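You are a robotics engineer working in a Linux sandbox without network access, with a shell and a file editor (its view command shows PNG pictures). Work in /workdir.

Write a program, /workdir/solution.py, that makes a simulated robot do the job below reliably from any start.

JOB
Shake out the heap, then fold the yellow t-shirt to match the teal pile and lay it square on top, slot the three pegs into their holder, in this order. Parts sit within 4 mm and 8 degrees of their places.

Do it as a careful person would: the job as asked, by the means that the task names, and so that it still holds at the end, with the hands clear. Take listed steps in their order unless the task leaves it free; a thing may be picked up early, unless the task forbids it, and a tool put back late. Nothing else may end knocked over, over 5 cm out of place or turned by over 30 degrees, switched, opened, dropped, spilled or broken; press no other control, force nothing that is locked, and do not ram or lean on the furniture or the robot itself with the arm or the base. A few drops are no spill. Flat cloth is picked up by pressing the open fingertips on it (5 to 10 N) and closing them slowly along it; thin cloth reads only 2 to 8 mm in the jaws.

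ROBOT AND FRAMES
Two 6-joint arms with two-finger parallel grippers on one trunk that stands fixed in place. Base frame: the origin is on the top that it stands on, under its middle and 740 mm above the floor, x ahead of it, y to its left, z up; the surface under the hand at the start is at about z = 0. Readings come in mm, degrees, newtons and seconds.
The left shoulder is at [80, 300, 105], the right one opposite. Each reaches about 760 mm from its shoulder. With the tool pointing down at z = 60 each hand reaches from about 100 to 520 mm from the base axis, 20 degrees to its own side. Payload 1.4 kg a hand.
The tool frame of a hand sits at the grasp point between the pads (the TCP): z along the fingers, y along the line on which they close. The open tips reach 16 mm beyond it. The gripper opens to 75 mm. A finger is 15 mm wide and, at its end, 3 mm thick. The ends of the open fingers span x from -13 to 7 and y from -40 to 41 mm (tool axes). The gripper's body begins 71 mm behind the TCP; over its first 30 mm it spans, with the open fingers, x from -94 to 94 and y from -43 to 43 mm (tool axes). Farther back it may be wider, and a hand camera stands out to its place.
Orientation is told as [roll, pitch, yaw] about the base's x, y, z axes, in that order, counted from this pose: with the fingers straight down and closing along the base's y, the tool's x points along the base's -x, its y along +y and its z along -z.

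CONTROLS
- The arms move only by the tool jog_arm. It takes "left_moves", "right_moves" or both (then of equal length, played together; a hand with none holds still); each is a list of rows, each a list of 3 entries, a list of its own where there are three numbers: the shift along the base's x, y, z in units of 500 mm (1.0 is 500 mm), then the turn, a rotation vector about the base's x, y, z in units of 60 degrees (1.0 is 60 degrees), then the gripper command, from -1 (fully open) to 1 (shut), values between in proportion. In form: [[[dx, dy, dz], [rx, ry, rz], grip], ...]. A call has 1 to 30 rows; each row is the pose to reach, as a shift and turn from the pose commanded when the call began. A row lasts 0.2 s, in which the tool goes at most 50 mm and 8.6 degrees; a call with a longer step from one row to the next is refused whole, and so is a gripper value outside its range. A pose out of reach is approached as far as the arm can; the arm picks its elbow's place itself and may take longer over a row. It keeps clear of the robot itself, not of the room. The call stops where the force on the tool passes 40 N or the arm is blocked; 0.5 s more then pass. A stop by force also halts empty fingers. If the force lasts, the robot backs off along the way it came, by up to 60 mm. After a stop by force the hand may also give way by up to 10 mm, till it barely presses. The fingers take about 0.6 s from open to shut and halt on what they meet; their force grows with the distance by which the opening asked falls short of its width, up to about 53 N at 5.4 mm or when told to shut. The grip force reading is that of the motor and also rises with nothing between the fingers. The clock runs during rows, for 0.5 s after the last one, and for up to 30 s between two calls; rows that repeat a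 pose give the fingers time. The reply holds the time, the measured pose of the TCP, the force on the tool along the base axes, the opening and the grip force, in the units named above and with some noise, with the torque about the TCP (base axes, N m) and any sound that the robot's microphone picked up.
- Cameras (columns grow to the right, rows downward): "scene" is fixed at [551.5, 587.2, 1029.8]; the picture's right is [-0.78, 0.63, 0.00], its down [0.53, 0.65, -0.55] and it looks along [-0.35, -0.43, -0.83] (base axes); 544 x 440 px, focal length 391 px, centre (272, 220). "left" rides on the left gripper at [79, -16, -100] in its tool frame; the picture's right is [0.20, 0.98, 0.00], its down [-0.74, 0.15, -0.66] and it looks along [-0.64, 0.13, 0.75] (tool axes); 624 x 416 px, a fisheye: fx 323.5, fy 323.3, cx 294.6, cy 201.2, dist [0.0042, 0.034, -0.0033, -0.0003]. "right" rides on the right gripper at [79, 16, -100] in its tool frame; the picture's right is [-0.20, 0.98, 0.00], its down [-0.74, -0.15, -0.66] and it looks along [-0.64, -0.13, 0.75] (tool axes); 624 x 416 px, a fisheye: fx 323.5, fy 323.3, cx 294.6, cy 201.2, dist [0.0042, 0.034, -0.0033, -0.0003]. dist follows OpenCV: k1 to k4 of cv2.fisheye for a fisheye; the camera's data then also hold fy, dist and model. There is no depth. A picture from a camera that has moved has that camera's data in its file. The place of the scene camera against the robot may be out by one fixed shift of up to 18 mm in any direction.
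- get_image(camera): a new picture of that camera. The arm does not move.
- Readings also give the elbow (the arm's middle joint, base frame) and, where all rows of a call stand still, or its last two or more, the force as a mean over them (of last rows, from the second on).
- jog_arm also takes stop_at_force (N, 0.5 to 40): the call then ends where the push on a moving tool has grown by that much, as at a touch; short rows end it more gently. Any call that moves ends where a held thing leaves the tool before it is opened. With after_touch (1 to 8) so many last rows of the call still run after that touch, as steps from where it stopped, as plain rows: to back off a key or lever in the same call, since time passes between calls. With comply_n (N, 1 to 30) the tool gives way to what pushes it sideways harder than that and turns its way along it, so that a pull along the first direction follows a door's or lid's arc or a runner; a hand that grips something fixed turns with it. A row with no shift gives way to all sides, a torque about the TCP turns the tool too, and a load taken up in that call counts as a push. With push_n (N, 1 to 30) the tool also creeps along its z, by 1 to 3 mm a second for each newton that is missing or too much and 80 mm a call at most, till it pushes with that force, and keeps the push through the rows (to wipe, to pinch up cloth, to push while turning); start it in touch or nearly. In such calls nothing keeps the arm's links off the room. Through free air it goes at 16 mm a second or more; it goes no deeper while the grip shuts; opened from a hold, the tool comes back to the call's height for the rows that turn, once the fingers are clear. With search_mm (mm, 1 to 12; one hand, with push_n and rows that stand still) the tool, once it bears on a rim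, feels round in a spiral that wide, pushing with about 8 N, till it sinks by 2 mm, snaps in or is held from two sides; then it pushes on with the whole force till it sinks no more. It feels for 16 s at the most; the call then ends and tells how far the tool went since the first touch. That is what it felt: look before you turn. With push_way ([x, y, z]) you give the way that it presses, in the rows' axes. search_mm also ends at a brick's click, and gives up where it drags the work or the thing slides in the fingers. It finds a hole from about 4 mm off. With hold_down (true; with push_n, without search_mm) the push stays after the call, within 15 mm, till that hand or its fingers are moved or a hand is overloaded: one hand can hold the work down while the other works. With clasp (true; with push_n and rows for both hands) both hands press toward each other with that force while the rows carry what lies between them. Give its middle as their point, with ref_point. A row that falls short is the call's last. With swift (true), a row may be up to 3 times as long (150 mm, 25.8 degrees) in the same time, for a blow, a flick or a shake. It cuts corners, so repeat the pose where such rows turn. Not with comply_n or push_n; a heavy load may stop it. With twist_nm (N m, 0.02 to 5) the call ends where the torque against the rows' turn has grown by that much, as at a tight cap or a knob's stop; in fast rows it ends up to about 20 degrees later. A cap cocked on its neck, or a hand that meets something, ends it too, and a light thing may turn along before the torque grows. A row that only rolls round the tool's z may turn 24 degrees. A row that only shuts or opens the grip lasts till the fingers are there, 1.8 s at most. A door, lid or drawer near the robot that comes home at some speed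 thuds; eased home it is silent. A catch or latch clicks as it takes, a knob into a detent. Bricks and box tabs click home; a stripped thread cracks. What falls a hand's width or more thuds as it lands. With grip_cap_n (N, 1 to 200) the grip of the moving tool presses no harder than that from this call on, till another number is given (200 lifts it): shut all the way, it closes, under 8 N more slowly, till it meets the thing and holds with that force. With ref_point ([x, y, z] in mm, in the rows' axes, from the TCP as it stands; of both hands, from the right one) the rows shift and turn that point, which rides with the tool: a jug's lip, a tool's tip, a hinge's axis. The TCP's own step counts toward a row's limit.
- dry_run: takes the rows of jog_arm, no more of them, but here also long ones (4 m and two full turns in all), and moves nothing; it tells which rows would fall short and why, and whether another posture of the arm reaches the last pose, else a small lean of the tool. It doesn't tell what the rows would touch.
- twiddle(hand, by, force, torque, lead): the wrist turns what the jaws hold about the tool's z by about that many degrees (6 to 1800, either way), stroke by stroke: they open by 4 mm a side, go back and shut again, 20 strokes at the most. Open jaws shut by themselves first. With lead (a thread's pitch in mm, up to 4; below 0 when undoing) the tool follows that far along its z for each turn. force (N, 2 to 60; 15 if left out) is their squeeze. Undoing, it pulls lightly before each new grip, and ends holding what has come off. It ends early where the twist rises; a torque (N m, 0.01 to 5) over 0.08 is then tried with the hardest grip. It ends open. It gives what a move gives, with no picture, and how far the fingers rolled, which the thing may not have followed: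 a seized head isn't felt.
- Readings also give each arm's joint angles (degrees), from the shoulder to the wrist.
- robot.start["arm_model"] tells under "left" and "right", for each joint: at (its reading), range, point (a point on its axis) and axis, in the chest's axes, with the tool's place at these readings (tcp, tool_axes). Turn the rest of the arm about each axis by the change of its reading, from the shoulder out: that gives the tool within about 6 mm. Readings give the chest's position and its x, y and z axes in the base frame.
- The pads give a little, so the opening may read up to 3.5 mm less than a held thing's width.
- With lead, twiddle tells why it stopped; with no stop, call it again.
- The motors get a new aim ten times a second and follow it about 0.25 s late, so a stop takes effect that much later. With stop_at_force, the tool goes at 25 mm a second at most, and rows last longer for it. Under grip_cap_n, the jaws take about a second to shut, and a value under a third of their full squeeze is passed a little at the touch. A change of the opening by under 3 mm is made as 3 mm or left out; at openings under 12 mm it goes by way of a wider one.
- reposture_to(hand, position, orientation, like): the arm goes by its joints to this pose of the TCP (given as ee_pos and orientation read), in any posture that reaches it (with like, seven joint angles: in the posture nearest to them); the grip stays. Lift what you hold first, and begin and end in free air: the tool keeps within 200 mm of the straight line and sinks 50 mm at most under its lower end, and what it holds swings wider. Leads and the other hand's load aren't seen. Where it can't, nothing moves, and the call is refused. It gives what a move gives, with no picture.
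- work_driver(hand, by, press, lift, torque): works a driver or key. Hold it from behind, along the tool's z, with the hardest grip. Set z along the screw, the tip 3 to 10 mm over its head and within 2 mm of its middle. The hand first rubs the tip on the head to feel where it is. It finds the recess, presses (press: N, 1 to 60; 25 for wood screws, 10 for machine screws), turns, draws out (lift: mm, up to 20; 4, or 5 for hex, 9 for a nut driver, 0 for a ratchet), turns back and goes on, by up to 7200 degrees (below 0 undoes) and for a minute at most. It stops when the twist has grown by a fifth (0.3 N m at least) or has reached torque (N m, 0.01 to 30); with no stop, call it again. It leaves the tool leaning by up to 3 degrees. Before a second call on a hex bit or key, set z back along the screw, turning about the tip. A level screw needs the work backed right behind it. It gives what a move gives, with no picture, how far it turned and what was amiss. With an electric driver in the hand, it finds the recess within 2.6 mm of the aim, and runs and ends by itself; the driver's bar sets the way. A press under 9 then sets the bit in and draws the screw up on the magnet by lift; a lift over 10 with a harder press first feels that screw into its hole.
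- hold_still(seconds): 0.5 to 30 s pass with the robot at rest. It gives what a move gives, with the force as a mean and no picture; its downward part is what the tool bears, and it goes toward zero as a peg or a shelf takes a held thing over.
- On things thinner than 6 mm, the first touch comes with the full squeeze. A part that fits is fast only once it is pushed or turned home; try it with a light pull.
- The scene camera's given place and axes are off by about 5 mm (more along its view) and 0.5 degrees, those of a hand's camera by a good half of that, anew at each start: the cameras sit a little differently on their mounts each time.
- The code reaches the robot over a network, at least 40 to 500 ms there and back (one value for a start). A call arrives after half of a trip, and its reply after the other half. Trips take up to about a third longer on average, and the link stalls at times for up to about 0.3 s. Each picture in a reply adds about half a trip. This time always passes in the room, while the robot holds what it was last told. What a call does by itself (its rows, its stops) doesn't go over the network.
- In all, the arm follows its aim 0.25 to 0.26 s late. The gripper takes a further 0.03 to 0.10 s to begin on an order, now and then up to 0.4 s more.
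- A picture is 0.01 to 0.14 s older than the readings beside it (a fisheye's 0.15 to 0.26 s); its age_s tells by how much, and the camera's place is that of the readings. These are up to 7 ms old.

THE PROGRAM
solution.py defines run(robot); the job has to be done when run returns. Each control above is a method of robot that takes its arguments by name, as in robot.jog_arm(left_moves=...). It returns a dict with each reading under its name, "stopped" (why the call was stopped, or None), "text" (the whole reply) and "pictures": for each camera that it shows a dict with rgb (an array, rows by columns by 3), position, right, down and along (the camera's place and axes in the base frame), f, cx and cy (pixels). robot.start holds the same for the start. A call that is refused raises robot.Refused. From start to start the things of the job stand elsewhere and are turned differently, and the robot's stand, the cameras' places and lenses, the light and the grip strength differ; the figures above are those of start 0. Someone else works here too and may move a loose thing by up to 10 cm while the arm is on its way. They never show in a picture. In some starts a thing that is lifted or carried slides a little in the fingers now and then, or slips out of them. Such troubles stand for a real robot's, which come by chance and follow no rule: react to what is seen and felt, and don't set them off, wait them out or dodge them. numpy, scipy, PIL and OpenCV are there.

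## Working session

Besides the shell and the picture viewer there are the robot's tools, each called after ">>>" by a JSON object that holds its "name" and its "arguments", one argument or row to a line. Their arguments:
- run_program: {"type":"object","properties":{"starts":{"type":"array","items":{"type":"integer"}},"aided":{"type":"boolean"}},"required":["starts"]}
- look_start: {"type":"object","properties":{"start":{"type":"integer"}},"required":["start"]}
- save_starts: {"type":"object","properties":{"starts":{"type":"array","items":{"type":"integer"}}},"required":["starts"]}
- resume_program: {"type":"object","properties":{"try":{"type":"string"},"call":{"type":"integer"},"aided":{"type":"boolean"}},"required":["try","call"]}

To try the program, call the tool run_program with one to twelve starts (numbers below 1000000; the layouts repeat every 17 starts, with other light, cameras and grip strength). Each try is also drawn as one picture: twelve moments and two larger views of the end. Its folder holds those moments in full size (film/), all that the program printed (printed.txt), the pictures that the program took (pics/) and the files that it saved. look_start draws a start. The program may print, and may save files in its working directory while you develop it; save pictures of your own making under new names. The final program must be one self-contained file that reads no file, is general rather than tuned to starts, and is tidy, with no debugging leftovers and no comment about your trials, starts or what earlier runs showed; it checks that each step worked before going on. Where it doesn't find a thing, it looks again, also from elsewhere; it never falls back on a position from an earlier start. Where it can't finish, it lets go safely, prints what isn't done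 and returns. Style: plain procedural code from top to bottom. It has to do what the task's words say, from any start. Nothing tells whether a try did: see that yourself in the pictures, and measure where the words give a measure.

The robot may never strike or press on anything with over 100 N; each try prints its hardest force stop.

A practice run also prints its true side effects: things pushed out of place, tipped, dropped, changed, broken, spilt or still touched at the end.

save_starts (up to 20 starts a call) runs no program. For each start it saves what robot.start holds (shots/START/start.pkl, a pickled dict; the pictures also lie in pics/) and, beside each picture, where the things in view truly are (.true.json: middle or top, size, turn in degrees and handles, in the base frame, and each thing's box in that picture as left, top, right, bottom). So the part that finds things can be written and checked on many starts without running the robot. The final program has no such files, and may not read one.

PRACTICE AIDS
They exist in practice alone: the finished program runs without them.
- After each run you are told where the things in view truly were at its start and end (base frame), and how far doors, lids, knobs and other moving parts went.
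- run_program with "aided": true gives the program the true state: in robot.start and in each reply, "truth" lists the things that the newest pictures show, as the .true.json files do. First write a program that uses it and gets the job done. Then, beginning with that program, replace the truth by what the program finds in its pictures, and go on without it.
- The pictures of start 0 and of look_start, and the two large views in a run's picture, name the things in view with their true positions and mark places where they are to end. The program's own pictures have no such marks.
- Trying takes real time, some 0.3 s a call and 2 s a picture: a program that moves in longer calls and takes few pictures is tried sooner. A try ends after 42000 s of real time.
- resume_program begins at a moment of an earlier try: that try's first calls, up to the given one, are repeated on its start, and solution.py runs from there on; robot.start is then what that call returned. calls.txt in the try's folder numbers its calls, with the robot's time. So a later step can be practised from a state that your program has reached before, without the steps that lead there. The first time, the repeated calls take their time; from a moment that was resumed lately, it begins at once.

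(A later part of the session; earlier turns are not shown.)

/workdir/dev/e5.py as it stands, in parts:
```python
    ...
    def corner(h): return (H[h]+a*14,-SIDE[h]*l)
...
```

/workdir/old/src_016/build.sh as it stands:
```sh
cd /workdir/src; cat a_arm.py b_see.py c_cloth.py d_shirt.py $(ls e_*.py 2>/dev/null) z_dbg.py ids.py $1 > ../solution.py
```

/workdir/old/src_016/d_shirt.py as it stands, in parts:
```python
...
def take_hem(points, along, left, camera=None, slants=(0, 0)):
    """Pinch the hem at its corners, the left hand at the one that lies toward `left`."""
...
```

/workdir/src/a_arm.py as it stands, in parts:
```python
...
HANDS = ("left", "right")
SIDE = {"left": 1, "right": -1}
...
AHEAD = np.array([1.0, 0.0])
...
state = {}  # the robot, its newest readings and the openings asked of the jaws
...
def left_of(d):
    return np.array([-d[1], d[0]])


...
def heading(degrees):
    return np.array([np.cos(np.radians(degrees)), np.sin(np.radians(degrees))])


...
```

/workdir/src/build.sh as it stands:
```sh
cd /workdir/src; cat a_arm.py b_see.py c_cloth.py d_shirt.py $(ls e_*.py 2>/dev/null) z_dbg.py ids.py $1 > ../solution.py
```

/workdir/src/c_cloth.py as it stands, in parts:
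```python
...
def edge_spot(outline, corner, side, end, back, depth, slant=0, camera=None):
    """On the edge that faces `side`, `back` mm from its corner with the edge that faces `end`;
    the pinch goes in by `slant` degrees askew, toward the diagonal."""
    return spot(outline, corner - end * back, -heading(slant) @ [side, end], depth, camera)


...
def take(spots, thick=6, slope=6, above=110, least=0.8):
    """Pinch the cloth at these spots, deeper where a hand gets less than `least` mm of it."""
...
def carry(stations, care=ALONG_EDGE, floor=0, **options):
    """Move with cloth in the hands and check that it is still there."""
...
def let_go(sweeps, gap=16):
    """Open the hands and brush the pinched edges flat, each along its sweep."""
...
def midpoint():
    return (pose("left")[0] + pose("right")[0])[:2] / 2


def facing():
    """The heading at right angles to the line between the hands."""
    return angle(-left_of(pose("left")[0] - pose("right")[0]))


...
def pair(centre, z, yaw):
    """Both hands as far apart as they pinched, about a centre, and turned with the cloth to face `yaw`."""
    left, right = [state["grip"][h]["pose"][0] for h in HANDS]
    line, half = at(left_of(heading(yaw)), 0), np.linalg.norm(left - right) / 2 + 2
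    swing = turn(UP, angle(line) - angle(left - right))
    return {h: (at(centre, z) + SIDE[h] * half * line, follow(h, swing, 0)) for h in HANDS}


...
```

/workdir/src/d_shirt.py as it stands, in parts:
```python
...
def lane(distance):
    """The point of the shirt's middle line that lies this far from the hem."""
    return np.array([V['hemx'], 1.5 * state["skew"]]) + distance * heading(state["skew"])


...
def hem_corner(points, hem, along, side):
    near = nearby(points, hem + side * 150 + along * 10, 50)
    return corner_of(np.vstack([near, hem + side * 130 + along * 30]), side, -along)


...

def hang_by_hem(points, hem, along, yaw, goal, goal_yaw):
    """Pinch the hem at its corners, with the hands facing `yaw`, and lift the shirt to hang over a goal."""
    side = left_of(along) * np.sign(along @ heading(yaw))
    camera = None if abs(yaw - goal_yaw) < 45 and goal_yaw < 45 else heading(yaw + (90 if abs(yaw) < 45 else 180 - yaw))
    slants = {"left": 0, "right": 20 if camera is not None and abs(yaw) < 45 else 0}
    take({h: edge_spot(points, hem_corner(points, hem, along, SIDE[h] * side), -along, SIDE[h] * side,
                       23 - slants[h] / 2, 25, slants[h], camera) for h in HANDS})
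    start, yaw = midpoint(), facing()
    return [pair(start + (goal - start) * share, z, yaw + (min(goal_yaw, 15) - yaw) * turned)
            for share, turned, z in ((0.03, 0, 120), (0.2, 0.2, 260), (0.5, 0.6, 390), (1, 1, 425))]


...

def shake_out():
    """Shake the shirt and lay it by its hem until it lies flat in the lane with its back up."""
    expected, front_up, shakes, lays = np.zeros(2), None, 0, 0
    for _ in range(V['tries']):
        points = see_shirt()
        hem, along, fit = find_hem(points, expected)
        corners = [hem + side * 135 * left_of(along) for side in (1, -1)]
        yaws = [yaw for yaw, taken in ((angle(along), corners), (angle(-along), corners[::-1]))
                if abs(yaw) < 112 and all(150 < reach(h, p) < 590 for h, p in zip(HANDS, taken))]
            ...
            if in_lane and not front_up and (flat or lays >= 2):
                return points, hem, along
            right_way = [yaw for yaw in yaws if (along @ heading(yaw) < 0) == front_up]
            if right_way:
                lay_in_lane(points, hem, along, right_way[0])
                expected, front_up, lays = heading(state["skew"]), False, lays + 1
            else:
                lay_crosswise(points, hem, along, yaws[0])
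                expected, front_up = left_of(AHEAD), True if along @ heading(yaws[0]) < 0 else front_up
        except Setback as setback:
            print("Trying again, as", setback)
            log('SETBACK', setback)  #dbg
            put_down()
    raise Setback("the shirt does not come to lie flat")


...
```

```bash
cd /workdir; python - <<'E'
s=open('src/d_shirt.py').read()
a=s.index('def hang_by_hem('); b=s.index('def shake_out(')
s=s[:a]+'''def take_hem(points, hem, along, yaw, camera, slants=(0, 0)):
    """Pinch the hem at its corners, with the pair of hands facing `yaw`."""
    side = left_of(along) * np.sign(along @ heading(yaw))
    take({h: edge_spot(points, hem_corner(points, hem, along, SIDE[h] * side), -along, SIDE[h] * side,
                       23 - slant / 2, 25, slant, camera) for h, slant in zip(HANDS, slants)})


def hoist(goal, yaw):
    """Stations that lift the shirt from the table to hang over a goal."""
    return [pair(midpoint() + (goal - midpoint()) * share, z, facing() + (yaw - facing()) * turned)
            for share, turned, z in ((0.03, 0, 120), (0.2, 0.2, 260), (0.5, 0.6, 390), (1, 1, 425))]


def lay_in_lane(points, hem, along, yaw):
    """Hang the shirt by its hem and draw it flat onto the table, hem toward the robot."""
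    skew = state["skew"]
    take_hem(points, hem, along, yaw, None if abs(yaw) < 45 else -AHEAD)
    carry(hoist(lane(435), skew), rest=2)
    path = ((435, 370), (352, 300), (228, 195), (112, 90), (46, 32), (21, 10))
    carry([pair(lane(s), z, skew) for s, z in path], step=40)
    let_go({h: -26 * heading(skew - SIDE[h] * 11) for h in HANDS})


def lay_crosswise(points, hem, along, yaw):
    """Lay the shirt with its hem along the middle, where either hand reaches either corner."""
    take_hem(points, hem, along, yaw, heading(yaw + 90), (0, 20))
    path = ((380, 130, 410, 35), (360, 220, 340, 60), (325, 200, 230, 80), (310, 110, 90, 90), (310, 45, 12, 90))
    carry(hoist(np.array([380, 60]), 10) + [pair((x, y), z, turned) for x, y, z, turned in path])
    let_go({h: np.array([-5 * SIDE[h], -26]) for h in HANDS})


'''+s[b:]
s=s.replace("left_of(AHEAD), True if along @ heading(yaws[0]) < 0 else front_up","left_of(AHEAD), True")
open('src/d_shirt.py','w').write(s)
E
sed -i 's/trace=0/trace=1/' src/job17.py; sh src/build.sh job17.py; python src/fake.py 1; awk '/packet/{on=1} on' /tmp/fk/log.txt | grep -v "^    [lr]" | sed 's/stack.carry.planned//' | cut -c1-260
```

```text
END 1 181.5 cpu 13 bad [] gap [(86.6, 70, 47, 74), (159.9, 24, 59, 96), (169.7, 23, 69, 40)]
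  packet [481.  -1.] 0.0 238.0 214.0 fill 0.99
  fly [-40, -28, -28, -20, -20]
#73 survey.look_down.fly t 130.3 wall 10  ['']
#74 survey.look_down.go t 131.2 wall 10  ['']
  fly [-40, -28, -28, -20, -20]
#76 stack.see_pile.park t 134.1 wall 11  ['']
  TRUTH #77 {'centre': [347.0, 174.0, 33.0], 'corners': [[319.0, 286.0, 6.0], [253.0, 192.0, 18.0], [421.0, 75.0, 5.0], [447.0, 125.0, 1.0]], 'top_z': 115.0, 'own_corners': [[412.0, 177.0, 2.0], [357.0, 179.0, 1.0], [319.0, 272.0, 1.0], [404.0, 96.0, 6.0]], 'l
  TRUTH pile [275.0, -494.0, 39.0] 96.0
  pile [ 277. -495.] 6.1 235.0 206.0
  fly [-40, -28, -28, -20, -20]
#78 stack.shifts_at_pile.fly t 139.0 wall 11  ['']
  pile shift left guess [-3. -1.] shift [-13.  -4.] agreed 0.95
  fly [-40, -28, -28, -20, -20]
#80 stack.shifts_at_pile.out_of_the_way t 142.5 wall 11  ['']
  fly [-40, -28, -28, -20, -20]
#81 stack.shifts_at_pile.fly t 144.0 wall 11  ['']
  pile shift right guess [-2.  9.] shift [-4.  4.] agreed 0.99
  fly [-40, -28, -28, -20, -20]
#83 stack.shifts_at_pile.out_of_the_way t 146.7 wall 11  ['']
    plan stack.take.pinch 0.00 l p[383 102   3] q[-20  24 102  43 -17 -32] x[-1.  -0.2 -0. ] z[ 0.1 -0.3 -0.9] s0 ex0 r p[362 -77   3] q[ 31   9 124  27  -2  96] x[-0.4  0.9  0. ] z[ 0.3  0.1 -0.9] s0 ex0
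  fly [-40, -28, -28, -20, -20]
#84 stack.take.pinch t 148.4 wall 12  ['']
  refine left [386. 104.] guess [-3. -2.] shift [  2. -12.] agreed 0.99
    snap -1
  refine right [364. -86.] guess [-2.  9.] shift [1. 9.] agreed 0.98
    snap -4
    plan stack.take.pinch 0.00 l p[388  93   3] q[-21  26 100  43 -17 -33] x[-1.  -0.2 -0. ] z[ 0.1 -0.3 -0.9] s0 ex0 r p[361 -79   3] q[ 31   9 124  27  -2  96] x[-0.4  0.9  0. ] z[ 0.3  0.1 -0.9] s0 ex0
#87 stack.take.pinch t 150.5 wall 12  ['']
#88 stack.take.pinch t 153.2 wall 12  ['']
  stack {'left': (array([393.,  62.]), array([ 345., -413.])), 'right': (array([392., -64.]), array([ 370., -555.]))} span 126.0 144.0 hang 209
    plan  0.02 l p[398  62  53] q[-19  32  85  56 -32 -36] x[-1.  -0.2  0.2] z[-0.1 -0.5 -0.8] s0 ex3 r p[397 -64  50] q[ 27  14 107  41   5  95] x[-0.4  0.9  0.1] z[ 0.2  0.2 -0.9] s0 ex0
    plan  0.02 l p[406  62  95] q[-13  37  78  67 -48 -42] x[-0.8 -0.3  0.5] z[-0.2 -0.7 -0.7] s0 ex4 r p[405 -64  88] q[24 15 98 51 12 98] x[-0.3  0.9  0.2] z[ 0.2  0.3 -0.9] s0 ex0
    plan  0.04 l p[413  62 136] q[-10  41  70  80 -59 -48] x[-0.6 -0.3  0.8] z[-0.2 -0.8 -0.5] s0 ex7 r p[412 -64 125] q[ 21  16  89  60  19 101] x[-0.2  0.9  0.3] z[ 0.1  0.4 -0.9] s0 ex1
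    plan  0.07 l p[413  62 186] q[ -9  36  71  82 -64 -61] x[-0.4 -0.3  0.9] z[-0.2 -0.9 -0.4] s0 ex9 r p[412 -64 172] q[ 20  16  81  69  21 106] x[-0.1  0.9  0.4] z[ 0.1  0.4 -0.9] s0 ex1
    plan  0.14 l p[413  62 236] q[ -9  29  72  83 -66 -80] x[-0.2 -0.4  0.9] z[-0.2 -0.9 -0.4] s0 ex13 r p[412 -64 219] q[ 20  16  71  77  22 112] x[-0.   0.9  0.4] z[ 0.1  0.4 -0.9] s0 ex1
    plan  0.13 l p[401  38 264] q[-12  25  72  80 -66 -92] x[-0.1 -0.4  0.9] z[-0.2 -0.9 -0.4] s0 ex13 r p[401 -89 246] q[ 17  12  68  83  22 111] x[-0.   0.9  0.4] z[ 0.1  0.4 -0.9] s0 ex1
    plan  0.14 l p[388  14 292] q[ -16   19   74   71  -65 -106] x[-0.1 -0.4  0.9] z[-0.1 -0.9 -0.4] s0 ex14 r p[ 390 -113  274] q[ 14   6  70  83  21 110] x[-0.   0.9  0.4] z[ 0.2  0.4 -0.9] s0 ex1
    plan  0.15 l p[371 -44 292] q[ -25   23   71   65  -65 -113] x[-0.1 -0.4  0.9] z[-0.2 -0.9 -0.4] s0 ex14 r p[ 375 -174  274] q[  3  -2  79  83  24 100] x[-0.   0.9  0.4] z[ 0.3  0.4 -0.9] s0 ex1
    plan  0.21 l p[ 353 -102  292] q[ -33   32   56   69  -65 -113] x[-0.2 -0.4  0.9] z[-0.3 -0.8 -0.4] s0 ex15 r p[ 361 -234  274] q[-10  -8  85  83  26  89] x[-0.   0.9  0.4] z[ 0.4  0.4 -0.8] s0 ex2
    plan  0.31 l p[ 335 -160  292] q[ -39   41   43   66  -65 -113] x[-0.3 -0.3  0.9] z[-0.4 -0.8 -0.4] s0 ex19 r p[ 346 -294  274] q[-25 -11  88  83  30  77] x[0.  0.9 0.4] z[ 0.5  0.3 -0.8] s0 ex4
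    plan  0.57 l p[ 317 -219  292] q[ -46   46   38   52  -60 -113] x[-0.5 -0.1  0.8] z[-0.4 -0.9 -0.4] s1 ex32 r p[ 331 -354  274] q[-39 -12  89  83  33  63] x[0.  1.  0.3] z[ 0.6  0.2 -0.8] s0 ex8
    plan  0.94 l p[ 300 -277  292] q[ -53   47   37   38  -47 -114] x[-0.7 -0.1  0.7] z[-0.2 -0.9 -0.4] s1 ex46 r p[ 317 -414  274] q[-55  -8  90  83  42  50] x[0.  0.9 0.3] z[ 0.7  0.2 -0.7] s0 ex9
    plan  1.20 l p[ 255 -317  292] q[ -59   48   36   32  -41 -113] x[-0.8 -0.   0.6] z[-0.2 -0.9 -0.3] s1 ex52 r p[ 274 -455  274] q[-71 -11  94  83  49  36] x[0.1 1.  0.2] z[ 0.8  0.1 -0.6] s0 ex14
    plan  1.76 l p[ 211 -357  292] q[ -66   50   36   25  -33 -114] x[-0.8 -0.   0.6] z[-0.2 -0.9 -0.3] s2 ex58 r p[ 232 -497  274] q[-76 -20  95  75  32  41] x[ 0.3  0.9 -0.1] z[ 0.6 -0.3 -0.7] s0 ex38
    plan  3.17 l p[ 167 -397  292] q[ -70   57   35    5  -35 -114] x[-0.9  0.2  0.5] z[-0.3 -1.  -0.1] s5 ex66 r p[ 190 -538  274] q[-72 -24  95  72   4  67] x[ 0.8  0.6 -0.2] z[ 0.3 -0.6 -0.8] s3 ex66
    plan  4.53 l p[ 122 -437  292] q[ -77   72   27  -29  -24 -113] x[-0.9  0.3  0.3] z[-0.2 -0.9  0.3] s6 ex79 r p[ 147 -579  274] q[-72 -39 116  43 -10  52] x[ 0.7  0.4 -0.6] z[ 0.1 -0.9 -0.5] s2 ex87
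#89 stack.carry.go t 159.9 wall 12  ['']
#90 stack.carry.go t 162.6 wall 12  ['']
  TRUTH #91 {'centre': [347.0, 174.0, 33.0], 'corners': [[319.0, 286.0, 6.0], [253.0, 192.0, 18.0], [421.0, 75.0, 5.0], [447.0, 125.0, 1.0]], 'top_z': 115.0, 'own_corners': [[412.0, 177.0, 2.0], [357.0, 179.0, 1.0], [319.0, 272.0, 1.0], [404.0, 96.0, 6.0]], 'l
  TRUTH pile [275.0, -494.0, 39.0] 96.0
    plan  0.36 l p[ 132 -436  283] q[ -76   67   37  -30  -22 -113] x[-0.9  0.2  0.3] z[-0.2 -1.   0.3] s1 ex20 r p[ 157 -578  265] q[-67 -38 117  43 -16  55] x[ 0.7  0.4 -0.6] z[ 0.1 -0.9 -0.5] s0 ex22
    plan  1.17 l p[ 142 -435  274] q[ -77   64   44  -34  -18 -113] x[-0.9  0.2  0.3] z[-0.1 -1.   0.2] s1 ex40 r p[ 167 -577  256] q[-69 -40 121  40 -10  61] x[ 0.8  0.4 -0.5] z[ 0.1 -0.9 -0.5] s0 ex42
    plan  2.29 l p[ 152 -434  265] q[ -75   62   43  -21  -22 -113] x[-0.9  0.1  0.4] z[-0.1 -1.   0.1] s1 ex59 r p[ 177 -576  247] q[-68 -34 115  47 -10  66] x[ 0.8  0.5 -0.4] z[ 0.1 -0.8 -0.6] s0 ex59
    plan  3.52 l p[ 162 -433  256] q[ -73   65   34  -12  -27 -114] x[-0.9  0.2  0.4] z[-0.2 -1.   0. ] s3 ex79 r p[ 187 -575  238] q[-78 -31 116  48   9  74] x[ 0.9  0.5 -0.1] z[ 0.3 -0.7 -0.7] s0 ex68
    plan  3.07 l p[ 196 -429  228] q[ -72   60   39    1  -18 -113] x[-0.9 -0.1  0.4] z[-0.  -1.  -0.2] s1 ex84 r p[ 221 -571  210] q[-81 -24 118  46  26  74] x[0.8 0.6 0.1] z[ 0.5 -0.5 -0.7] s1 ex49
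    plan  2.81 l p[ 229 -426  199] q[ -68   66   34    1  -24 -114] x[-0.9 -0.   0.5] z[-0.1 -1.  -0.2] s2 ex93 r p[ 254 -567  181] q[-78  -2 104  59  38  50] x[0.4 0.9 0.2] z[ 0.7 -0.1 -0.7] s0 ex20
    plan  3.01 l p[ 262 -422  167] q[ -69   63   41    3  -11 -114] x[-0.9 -0.3  0.4] z[ 0.2 -0.9 -0.3] s1 ex106 r p[ 287 -564  149] q[-67  13  88  71  27  42] x[0.2 0.9 0.2] z[ 0.5  0.1 -0.9] s0 ex6
    plan  3.39 l p[ 296 -418  135] q[ -68   64   45   -1   -5 -113] x[-0.8 -0.4  0.4] z[ 0.3 -0.9 -0.3] s0 ex119 r p[ 321 -560  117] q[-57  25  75  80  16  50] x[0.3 0.9 0.2] z[ 0.2  0.1 -1. ] s0 ex1
    plan  3.78 l p[ 333 -414   97] q[ -70   68   51  -15   15 -113] x[-0.7 -0.6  0.3] z[ 0.6 -0.8 -0.2] s0 ex129 r p[ 359 -556   79] q[-49  29  76  73   6  59] x[0.3 0.9 0.1] z[ 0.1  0.  -1. ] s0 ex1
    plan  3.58 l p[ 345 -413   84] q[ -75   77   37  -12   39 -113] x[-0.5 -0.8  0.3] z[ 0.8 -0.6 -0.2] s1 ex118 r p[ 370 -555   66] q[-45  34  70  77   0  64] x[0.3 0.9 0. ] z[-0.  0. -1.] s0 ex0
#94 stack.carry.go t 168.5 wall 13  ['']
  TRUTH #95 {'centre': [347.0, 174.0, 33.0], 'corners': [[319.0, 286.0, 6.0], [253.0, 192.0, 18.0], [421.0, 75.0, 5.0], [447.0, 125.0, 1.0]], 'top_z': 115.0, 'own_corners': [[412.0, 177.0, 2.0], [357.0, 179.0, 1.0], [319.0, 272.0, 1.0], [404.0, 96.0, 6.0]], 'l
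  TRUTH pile [275.0, -494.0, 39.0] 96.0
    plan stack.let_go.planned 0.08 l p[ 351 -380   97] q[ -75   68   55  -26   45 -103] x[-0.5 -0.9  0.1] z[ 0.9 -0.5 -0.1] s0 ex8
    plan stack.let_go.planned 0.20 l p[ 352 -370  153] q[ -68   54   67  -20   18 -113] x[-0.7 -0.7  0.3] z[ 0.6 -0.7 -0.2] s0 ex13
#98 stack.let_go.go t 172.0 wall 13  ['']
    plan stack.let_go.planned 0.04 r p[ 401 -570   70] q[-46  42  58  80   7  64] x[0.3 0.9 0.1] z[ 0.1  0.1 -1. ] s0 ex6
    plan stack.let_go.planned 0.08 r p[ 410 -574  126] q[-46  37  53  83   8  65] x[0.3 0.9 0.1] z[ 0.2  0.  -1. ] s0 ex4
#99 stack.let_go.go t 174.1 wall 13  ['']
  fly [-40, -28, -28, -20, -20]
#100 stack.out_of_the_way.fly t 176.4 wall 13  ['']
  fly [-40, -28, -28, -20, -20]
#101 survey.look_down.fly t 177.9 wall 13  ['']
#102 survey.look_down.go t 178.8 wall 13  ['']
  fly [-40, -28, -28, -20, -20]
#104 park.fly.go t 181.1 wall 13  ['']
  TRUTH #105 {'centre': [347.0, 174.0, 33.0], 'corners': [[319.0, 286.0, 6.0], [253.0, 192.0, 18.0], [421.0, 75.0, 5.0], [447.0, 125.0, 1.0]], 'top_z': 115.0, 'own_corners': [[412.0, 177.0, 2.0], [357.0, 179.0, 1.0], [319.0, 272.0, 1.0], [404.0, 96.0, 6.0]], '
  TRUTH pile [275.0, -494.0, 39.0] 96.0
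```

```bash
cd /workdir; ls; wc -l src/*; cat src/a_arm.py
```

```text
dev
old
pics
runs
shots
solution.py
src
start0
  282 src/a_arm.py
  204 src/b_see.py
    1 src/build.sh
  213 src/c_cloth.py
  351 src/d_shirt.py
  239 src/e_pegs.py
   96 src/fake.py
   11 src/fk.py
    1 src/ids.py
   50 src/job11.py
   32 src/job13.py
   58 src/job14.py
   48 src/job15.py
   18 src/job16.py
   28 src/job17.py
   41 src/z_dbg.py
 1673 total
from itertools import product

import cv2
import numpy as np
from scipy.optimize import least_squares
from scipy.spatial.transform import Rotation as Rot

HANDS = ("left", "right")
SIDE = {"left": 1, "right": -1}
OTHER = {"left": "right", "right": "left"}
BASE = {"left": np.array([60.0, 300.0]), "right": np.array([60.0, -300.0])}
TOOL_DOWN = np.diag([-1.0, 1.0, -1.0])
TIP = np.array([-3.0, 0.0, 16.0])  # middle of the fingertips, in the tool frame
WRIST_TO_TIP = TIP + [43.5, 0, 166.5]
UP = np.array([0.0, 0.0, 1.0])
AHEAD = np.array([1.0, 0.0])
JOINT_RANGE = np.array([[-140, -84, 28, -83, -83, -113], [140, 114, 168, 83, 83, 113]])
# Balls that stand for the left arm (the right one mirrors y): link, centre in the link's frame, radius.
BALLS = np.array([
    [0, 0, 0, 137, 50], [0, 0, -10, 262, 58], [1, 0, -5, 70, 39], [1, 0, -5, 125, 25], [1, 0, -7, 180, 24],
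    [1, -5, -19, 265, 22], [2, 0, -25, 49, 20], [2, -78, 0, 79, 30], [2, -35, 0, 79, 25], [3, 7, -13, 36, 20],
    [4, 8, 0, -83, 30], [4, -82, -38, -92, 14], [4, -88, 35, -92, 12], [4, 81, -23, -135, 14],
    [4, 70, 26, -98, 10], [4, -45, 0, -100, 25], [4, 3, 0, -10, 14]])
RADII = BALLS[:, 4]
ALONG_EDGE = (1, 0.12, 0.12)  # cloth bends freely about the fingertips' edge, the tool's x
SAME_SLOPE = ((0.15, 1, 0.15), (0.15, 1, 0.15), (0.15, 13, 0.15))  # the jaws close as steeply as asked
SAME_FACING = ((0.2, 0.1, 0.1), (0.5, 8, 0.5), (0.2, 0.1, 0.1))  # what hangs from the jaws keeps facing the robot

state = {}  # the robot, its newest readings and the openings asked of the jaws


class Setback(Exception):
    """A step did not work out."""


# ---------------------------------------------------------------- geometry

def unit(v):
    v = np.asarray(v, float)
    return v / (np.linalg.norm(v) + 1e-12)


def at(p, z):
    return np.array([p[0], p[1], z], float)


def left_of(d):
    return np.array([-d[1], d[0]])


def angle(d):
    return np.degrees(np.arctan2(d[1], d[0]))


def heading(degrees):
    return np.array([np.cos(np.radians(degrees)), np.sin(np.radians(degrees))])


def turn(axis, degrees):
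    """Rotations about one axis."""
    return Rot.from_rotvec(np.multiply.outer(np.radians(degrees), unit(axis))).as_matrix()


def tilt(lean):
    """Turn that leans the fingertips along `lean`, by its length in degrees."""
    return turn([lean[1], -lean[0], 0], np.hypot(*lean))


def tool(yaw, lean=(0, 0)):
    return tilt(lean) @ turn(UP, yaw) @ TOOL_DOWN


def axes_from(x, z):
    """Tool axes with this x, and z as near to the given one as that allows."""
    x = unit(x)
    z = unit(z - x * (x @ z))
    return np.column_stack([x, np.cross(z, x), z])


def turn_between(Ra, Rb):
    return np.degrees(Rot.from_matrix(Rb @ Ra.T).as_rotvec())


def between(a, b, t):
    """The pose a share t of the way from a to b. A pose is (place of the fingertips, tool axes as columns)."""
    return a[0] + (b[0] - a[0]) * t, cv2.Rodrigues(np.radians(turn_between(a[1], b[1])) * t)[0] @ a[1]


# ---------------------------------------------------------------- arm model

def joints(hand, p, R):
    """Joint angles for a pose or a stack of poses. Beyond reach the elbow bends backward."""
    wrist = p - R @ WRIST_TO_TIP - at(BASE[hand], 105)
    swing = np.arctan2(wrist[..., 1], wrist[..., 0])
    cos, sin = np.cos(swing)[..., None], np.sin(swing)[..., None]
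    out, left, up = cos * R[..., 0, :] + sin * R[..., 1, :], cos * R[..., 1, :] - sin * R[..., 0, :], R[..., 2, :]
    pitch = np.arctan2(out[..., 2], up[..., 2]) % (2 * np.pi)
    r = np.hypot(wrist[..., 0], wrist[..., 1]) - 20 - 73.9 * np.sin(pitch)
    h = wrist[..., 2] - 73.9 * np.cos(pitch)
    c = (r * r + h * h - 264 ** 2 - 252.2 ** 2) / (2 * 264 * 252.2)
    bend = np.arccos(np.clip(c, -1, 1)) - np.maximum(0, c - 1)
    shoulder = np.arctan2(r, h) - np.arctan2(252.2 * np.sin(bend), 264 + 252.2 * np.cos(bend))
    elbow = bend + np.radians(13.77)
    x = out * np.cos(pitch)[..., None] - up * np.sin(pitch)[..., None]
    return np.degrees(np.stack([swing, shoulder, elbow, pitch - shoulder - elbow,
                                np.arcsin(np.clip(left[..., 2], -1, 1)), np.arctan2(-x[..., 1], x[..., 0])], -1))


def frames(hand, q):
    """Origins and axes of the links for a stack of joint angles; the last one is the tool's pose."""
    x, y, z = np.eye(3)
    swing = turn(z, q[:, 0])
    upper, fore, wrist = [swing @ turn(y, a) for a in (q[:, 1], q[:, 1:3].sum(1) - 13.77, q[:, 1:4].sum(1))]
    neck = wrist @ turn(x, -q[:, 4])
    axes = [upper, fore, wrist, neck, neck @ turn(z, q[:, 5])]
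    steps = [at(BASE[hand], 105) + 20 * swing @ x, 264 * upper @ z, 252.2 * fore @ z, 73.9 * wrist @ z,
             axes[4] @ WRIST_TO_TIP]
    return np.cumsum(steps, 0), np.array(axes)


def balls(hand, q):
    """Centres of the arm's balls, for each row of joint angles."""
    origins, axes = frames(hand, np.atleast_2d(q))
    link = BALLS[:, 0]
    return np.swapaxes(origins[link], 0, 1) + np.einsum("bnij,bj->nbi", axes[link], BALLS[:, 1:4] * [1, SIDE[hand], 1])


def gap(a, b):
    """Least distance between two arms, given by their balls."""
    return (np.linalg.norm(a[:, :, None] - b[:, None], axis=-1) - RADII[:, None] - RADII).min((1, 2))


def strain(hand, q, other, floor):
    """By how much postures break the joints' ranges or come too near the arm's own axis, the table,
    the trunk or the other arm."""
    own = balls(hand, q)
    shoulder, elbow, pitch = np.radians([q[:, 1], q[:, 1:3].sum(1) - 13.77, q[:, 1:4].sum(1)])
    excess = [
        (12 - 264 * np.sin(shoulder) - 252.2 * np.sin(elbow) - 73.9 * np.sin(pitch)) / 4,
        np.maximum(JOINT_RANGE[0] - q, q - JOINT_RANGE[1]).max(1),
        np.minimum(q[:, 2] - 123, q[:, 2] + 0.35 * q[:, 3] - 146),
        (50 - q[:, 2]) / 12,
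        (floor + 6 + RADII - own[..., 2])[:, :-1].max(1),
        (58 + RADII - np.linalg.norm(own[..., :2], axis=-1)).max(1),
        (105 + RADII - np.linalg.norm(own - at(BASE[OTHER[hand]], 50), axis=-1)).max(1),
        np.zeros(len(q)) if other is None else (40 - gap(own, other)) / 2]
    return (np.maximum(0, excess) ** 2).sum(0)


def plan(wishes, care=1, floor=0, before=None):
    """Tool axes, as near to each hand's wish as the arms can take them.

    A wish is (places, axes). `care` weighs the errors of the axes' components (base axes by tool axes);
    `before` holds the poses just before, to whose joint angles the new ones keep close.
    """
    dice = np.random.default_rng(0)
    best = {h: (before or wishes)[h][1] for h in wishes}
    arms = {h: None if h in wishes else balls(h, joints(h, *pose(h))) for h in HANDS}
    total = {}
    for spread in (30, 22, 15, 10, 6, 3, 1.5):
        for h, (places, wish) in wishes.items():
            turns = Rot.from_rotvec(dice.normal(0, spread, (120 if before else 500, 3)), degrees=True).as_matrix()
            R = np.concatenate([[best[h], wish], turns @ best[h]])
            cost = ((R - wish) ** 2 * care).sum((1, 2))
            for p in np.atleast_2d(places):
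                q = joints(h, p, R)
                cost += strain(h, q, arms[OTHER[h]], floor) / 30 + (np.maximum(0, abs(q[:, 4]) - 55) / 50) ** 2
            if before:
                cost += (((q - joints(h, *before[h])) / 55) ** 4).sum(1)
            best[h], arms[h], total[h] = R[cost.argmin()], balls(h, q[cost.argmin()]), cost.min()
    return best, sum(total.values())


def planned(stations, care, floor=0):
    """Stations (dicts of the hands' wished poses), cut short and given axes that the arms can take."""
    done = [{h: pose(h) for h in stations[0]}]
    for a, b in zip(done[:1] + list(stations), stations):
        count = 1 + int(max(max(np.linalg.norm(b[h][0] - a[h][0]) / 70,
                                np.linalg.norm(turn_between(a[h][1], b[h][1])) / 25) for h in b))
        for t in np.linspace(0, 1, count + 1)[1:]:
            wishes = {h: between(a[h], b[h], t) for h in b}
            axes, cost = plan(wishes, care, floor, done[-1])
            done.append({h: (wishes[h][0], axes[h]) for h in b})
            trace(done[-1], wishes, cost)  #dbg
    return done[1:]


# ---------------------------------------------------------------- moving

def reading(hand, name):
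    return state["readings"][hand + "_" + name]


def pose(hand):
    R = Rot.from_euler("xyz", reading(hand, "orientation"), degrees=True).as_matrix() @ TOOL_DOWN
    return np.array(reading(hand, "ee_pos"), float) + R @ TIP, R


def play(rows, **options):
    """Play each hand's rows of (place, axes, opening); tells why they were stopped, if they were."""
    count = len(next(iter(rows.values())))
    for first in range(0, count, 30):
        moves = {}
        for hand, own in rows.items():
            p0, R0 = own[first - 1][:2] if first else pose(hand)
            moves[hand + "_moves"] = [
                [((p - R @ TIP - p0 + R0 @ TIP) / 500).tolist(), (turn_between(R0, R) / 60).tolist(),
                 float(np.clip(1 - opening / 37.5, -1, 1))]
                for p, R, opening in own[first:first + 30]]
            state["opening"][hand] = own[first:first + 30][-1][2]
        state["readings"] = state["robot"].jog_arm(**moves, **options)
        note(rows)  #dbg
        if state["readings"]["stopped"]:
            return state["readings"]["stopped"]
    return None


def go(*stations, step=46, opening=None, wait=0, rest=0, **options):
    """Straight moves through stations (dicts of the hands' poses), in rows of at most `step` mm,
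    with `wait` rows at the first station and `rest` rows at the last."""
    path = [{h: pose(h) for h in stations[0]}, *stations]
    degrees = 20 if options.get("swift") else 8
    total = np.cumsum([0] + [1e-6 + max(
        max(np.linalg.norm(b[h][0] - b[h][1] @ TIP - a[h][0] + a[h][1] @ TIP) / step,
            np.linalg.norm(turn_between(a[h][1], b[h][1])) / degrees) for h in a) for a, b in zip(path, path[1:])])
    marks = np.interp(np.linspace(0, total[-1], int(total[-1]) + 2)[1:], total, np.arange(len(path)))
    rows = {h: [] for h in path[0]}
    for mark in sorted([*marks, *[1] * wait, *[marks[-1]] * rest]):
        i = min(int(mark), len(path) - 2)
        for h, own in rows.items():
            own.append((*between(path[i][h], path[i + 1][h], mark - i),
                        state["opening"][h] if opening is None else opening))
    return play(rows, **options)


def shifted(hands, shift):
    """The hands' poses, moved by one shift."""
    return {h: (pose(h)[0] + shift, pose(h)[1]) for h in hands}


def fly(goals, above=120, opening=None):
    """Quick moves of empty hands by their joints at a safe height, one after the other where they would meet."""
    ends = [{h: pose(h) for h in goals}, goals]
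    if max(np.linalg.norm((goals[h][0] - pose(h)[0])[:2]) + np.linalg.norm(turn_between(goals[h][1], pose(h)[1]))
           for h in goals) < 50:
        return go(goals, opening=opening, rest=1)
    raised = []
    for end in ends:
        wishes = {h: (at(p, max(p[2], above)), R) for h, (p, R) in end.items()}
        axes = plan(wishes, floor=above - 40)[0]
        raised.append({h: (wishes[h][0], axes[h]) for h in goals})
    first, last = [{h: joints(h, *end.get(h, pose(h))) for h in HANDS} for end in raised]
    t = np.linspace(0, 1, 25)
    routes = []
    for share, lead in ((1, "left"), (0.7, "left"), (0.7, "right"), (0.5, "left"), (0.5, "right")):
        q = {h: first[h] + np.outer(np.clip((t if h == lead else t - 1 + share) / share, 0, 1), last[h] - first[h])
             for h in HANDS}
        routes.append((sum(strain(h, q[h], balls(OTHER[h], q[OTHER[h]]), 0).max() for h in goals) - 40 * share, q))
    log('  fly', [round(r[0]) for r in routes])  #dbg
    tools = {h: [part[-1] for part in frames(h, q)] for h, q in min(routes, key=lambda r: r[0])[1].items()}
    middle = [{h: (at(tools[h][0][i], max(tools[h][0][i][2], above)), tools[h][1][i]) for h in goals}
              for i in range(len(t))]
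    return go(*middle, goals, step=100, opening=opening, rest=1, swift=True)


def park(centre=(340, 0), radius=260):
    """Put the arms where they hide least of a patch of the table from the scene camera."""
    eye = np.array(state["robot"].start["pictures"]["scene"]["position"], float)
    spots = np.array([at(centre + r * radius * heading(a), 0) for r in (0.5, 1) for a in range(0, 360, 15)])
    sight = (eye - spots) / np.linalg.norm(eye - spots, axis=1)[:, None]
    goals = {}
    for hand in HANDS:
        options = []
        for swing, r in product((70, 100, 130), (250, 380)):
            out = heading(SIDE[hand] * swing)
            goal = at(BASE[hand] + r * out, 150), tool(angle(out), out * 12)
            miss = np.linalg.norm(np.cross(balls(hand, joints(hand, *goal))[0, :, None] - spots, sight), axis=-1)
            options.append(((miss < np.maximum(RADII, 45)[:, None] + 25).any(0).sum() + swing / 100 + r / 1000, goal))
        goals[hand] = min(options, key=lambda o: o[0])[1]
    fly(goals, above=140)
```

```bash
cd /workdir; cat src/b_see.py
```

```text
# ---------------------------------------------------------------- seeing

def look(camera):
    reply = state["robot"].get_image(camera=camera)
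    keep(camera, reply)  #dbg
    return reply["pictures"][camera]


def project(picture, points):
    axes = np.array([picture["right"], picture["down"], picture["along"]], float)
    q = (points - np.array(picture["position"], float)) @ axes.T
    if "dist" in picture:
        r = np.hypot(q[..., 0], q[..., 1]) + 1e-9
        theta = np.arctan2(r, q[..., 2])
        scale = theta * np.polyval(list(picture["dist"])[::-1] + [1], theta ** 2) / r
    else:
        scale = 1 / np.maximum(q[..., 2], 1)
    return (picture["cx"] + picture["f"] * q[..., 0] * scale,
            picture["cy"] + picture.get("fy", picture["f"]) * q[..., 1] * scale)


def grid(centre, half, step, along=AHEAD):
    """Places on the table, row by row along `along`; `half` is the half length and half width."""
    s, t = np.meshgrid(*[np.arange(-v, v + step / 2, step) for v in np.broadcast_to(half, 2)], indexing="ij")
    return np.asarray(centre[:2], float) + s[..., None] * along + t[..., None] * left_of(along)


def sample(picture, points):
    """The picture's colours at a grid of points; black where it does not show them."""
    u, v = project(picture, points)
    smooth = cv2.GaussianBlur(np.asarray(picture["rgb"], np.float32), (0, 0), 0.6)
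    return cv2.remap(smooth, u.astype(np.float32), v.astype(np.float32), cv2.INTER_LINEAR)


def top_view(picture, places, z):
    return sample(picture, np.dstack([places, np.full(places.shape[:2], float(z))]))


def disc(pixels):
    return cv2.getStructuringElement(cv2.MORPH_ELLIPSE, (int(pixels) | 1, int(pixels) | 1))


def morph(mask, operation, pixels):
    return cv2.morphologyEx(mask.astype(np.uint8), operation, disc(pixels)) > 0


def yellowness(view):
    r, g, b = view[..., 0], view[..., 1], view[..., 2]
    return np.where(r > g - 12, (g - b - 0.7 * (r - g)) / (g + 60), 0)


def yellow(view, step):
    """Yellow cloth, with the narrow highlights on it that the camera shows as white."""
    cloth = yellowness(view) > 0.11
    white = (view[..., :2].min(-1) > 246) & ~cloth
    narrow = white & ~morph(morph(white, cv2.MORPH_OPEN, 24 / step), cv2.MORPH_DILATE, 16 / step)
    return cloth | (narrow & morph(cloth, cv2.MORPH_DILATE, 20 / step))


def teal(view, step):
    r, g, b = view[..., 0], view[..., 1], view[..., 2]
    return (np.minimum(g, b + 15) - r) / (g + 40) > 0.13


def patches(picture, colour, centre, half, step, heights):
    """Points of the table under each thing of a colour that fills these heights; the largest comes first."""
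    places = grid(centre, half, step)
    views = [top_view(picture, places, z) for z in heights]
    mask = morph(np.all([colour(v, step) for v in views], 0), cv2.MORPH_OPEN, 4 / step)
    weight = np.clip(yellowness(views[0]) - 0.15, 0.001, 0.1) if colour is yellow else mask
    found = []
    for outline in cv2.findContours(mask.astype(np.uint8), cv2.RETR_EXTERNAL, cv2.CHAIN_APPROX_NONE)[0]:
        if cv2.contourArea(outline) * step ** 2 > 120:
            found.append(cv2.drawContours(np.zeros(mask.shape, np.uint8), [outline], -1, 1, -1) > 0)
    return [places[inside] for inside in sorted(found, key=lambda inside: -weight[inside].sum())]


def in_view(picture, hand, places, z):
    """Which places a hand's picture shows, clear of its own fingers."""
    p, R = pose(hand)
    free = np.zeros(np.shape(picture["rgb"]), np.float32)
    free[2:-90, 2:-2] = 1
    for side in (1, -1):
        corners = [(x, side * (reading(hand, "grip_width") / 2 + y), depth) for depth, width, thickness in
                   ((2, 10, 5), (-35, 15, 12), (-75, 22, 28)) for x in (-width, width) for y in (-2, thickness)]
        pixels = np.column_stack(project(picture, p + np.array(corners) @ R.T)).astype(np.int32)
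        cv2.fillConvexPoly(free, cv2.convexHull(pixels), (0, 0, 0))
    return top_view(dict(picture, rgb=free), places, z)[..., 0] > 0.99


def raster(points, centre, half, step, along=AHEAD):
    """Which cells of a grid hold points."""
    mask = np.zeros(grid(centre, half, step).shape[:2], bool)
    cells = np.rint(((points - centre[:2]) @ np.column_stack([along, left_of(along)]) + half) / step).astype(int)
    cells = cells[((cells >= 0) & (cells < mask.shape)).all(1)]
    mask[cells[:, 0], cells[:, 1]] = True
    return mask


def offset(picture, hand, colour, heights, outline, p, guess):
    """By how much a hand's picture shows a known outline shifted around p, and how well the two agree then."""
    step, half, reach = 2.5, 100, 45
    places = grid(p + guess, half, step)
    seen = np.all([colour(top_view(picture, places, z), step) for z in heights], 0)
    weight = np.exp(-((places - p - guess) ** 2).sum(-1) / 2 / 55 ** 2)
    weight *= np.all([in_view(picture, hand, places, z) for z in heights], 0)
    known = raster(outline, p, half + reach, step)
    agreed = cv2.matchTemplate(np.float32(2 * known - 1), np.float32((2 * seen - 1) * weight), cv2.TM_CCORR)
    agreed /= weight.sum() + 1
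    shifts = -grid((0, 0), reach, step)
    best = np.unravel_index((agreed - (shifts ** 2).sum(-1) / 150 ** 2).argmax(), agreed.shape)
    return guess + shifts[best], agreed[best]


def footprint(*search):
    return (patches(*search) + [np.zeros((0, 2))])[0]


def nearby(points, p, radius):
    return points[np.linalg.norm(points - p[:2], axis=1) < radius]


def tip_of(points, out):
    reach = points @ out
    return points[reach > reach.max() - 3].mean(0)


def corner_of(points, side, end):
    """Where a thing's side and end meet; `side` and `end` point outward, at right angles."""
    p = tip_of(points, unit(side + end))
    for _ in range(2):
        back, inward = (p - points) @ end, (p - points) @ side
        along_side = points[(back > 12) & (back < 36)]
        along_end = points[(inward > 6) & (inward < 32)]
        if min(len(along_side), len(along_end)) < 10:
            break
        p = side * np.percentile(along_side @ side, 99) + end * np.percentile(along_end @ end, 99)
    return p


def farthest_pair(points):
    hull = cv2.convexHull(points.astype(np.float32))[:, 0].astype(float)
    apart = np.linalg.norm(hull[:, None] - hull, axis=-1)
    return hull[list(np.unravel_index(apart.argmax(), apart.shape))]


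def box_of(points, toward=AHEAD):
    """Middle, axis (the one nearest to `toward`), length and width of the tightest box."""
    centre, _, degrees = cv2.minAreaRect(points.astype(np.float32))
    axis = max((heading(degrees + k) for k in (0, 90, 180, 270)), key=lambda d: d @ toward)
    return np.array(centre), axis, np.ptp(points @ axis), np.ptp(points @ left_of(axis))


def see_shirt(thick=6):
    """The shirt's footprint in the scene camera, with the arms out of the way."""
    park()
    points = footprint(look("scene"), yellow, (350, 60), (300, 560), 2, (thick / 2,))
    if len(points) < 2000:
        raise Setback("the yellow shirt is not in sight")
    return points


def look_down(hand, target, height=360):
    """A picture from as nearly straight above `target` as the hand's camera gets."""
    start = state["robot"].start["pictures"][hand]
    p0, R0 = state["start pose"][hand]
    mount = R0.T @ (np.array(start["position"]) - p0)
    sight = R0.T @ unit(np.array(start["along"]) - 0.15 * np.array(start["down"]))
    out = unit(target[:2] - BASE[hand])
    other = balls(OTHER[hand], joints(OTHER[hand], *pose(OTHER[hand])))
    options = []
    for back, aside in product(range(-80, 400, 40), (0, -60, 60)):
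        eye = target + at(left_of(out) * aside - out * back, height)
        R = turn(target - eye, np.arange(0, 360, 10)) @ Rot.align_vectors([unit(target - eye)], [sight])[0].as_matrix()
        p = eye - R @ mount
        q = joints(hand, p, R)
        cost = np.hypot(back, aside) + 0.3 * abs(q[:, 5]) + 10 * strain(hand, q, other, 100)
        options.append((cost.min(), p[cost.argmin()], R[cost.argmin()]))
    fly({hand: min(options, key=lambda o: o[0])[1:]}, above=170, opening=75)
    go(shifted([hand], 0))
    return look(hand)


def neckline(picture, hand, centre, half, opening, z):
    """How clearly a hand's picture shows the front collar's arc, open toward `opening`, and where."""
    places = grid(centre, np.add(half, 70), 1, opening)
    view = top_view(picture, places, z)
    cloth = morph(yellow(view, 1) & in_view(picture, hand, places, z), cv2.MORPH_ERODE, 9)
    shade = np.log(view[..., 1] + view[..., 2] + 20)
    s, t = np.mgrid[-12:13, -12:13]
    scores = []
    for depth in (42, 54, 66):
        lines = []
        for u in np.linspace(-0.9, 0.9, 11):
            normal = unit([1, -2 * u * depth / 55])
            across, along = (s * normal[0] + t * normal[1]) / 1.3, (s * normal[1] - t * normal[0]) / 4.5
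            kernel = (across ** 2 - 1) * np.exp(-(across ** 2 + along ** 2) / 2)
            dark = cv2.dilate(cv2.filter2D(shade, -1, kernel - kernel.mean()) * cloth, disc(7))
            lines.append(np.roll(dark, (-round(depth * u * u), -round(55 * u)), (0, 1))[70:-70, 70:-70])
        scores.append(np.percentile(lines, 25, axis=0))
    score = np.max(scores, 0)
    return score.max(), places[70:-70, 70:-70][np.unravel_index(score.argmax(), score.shape)]
```

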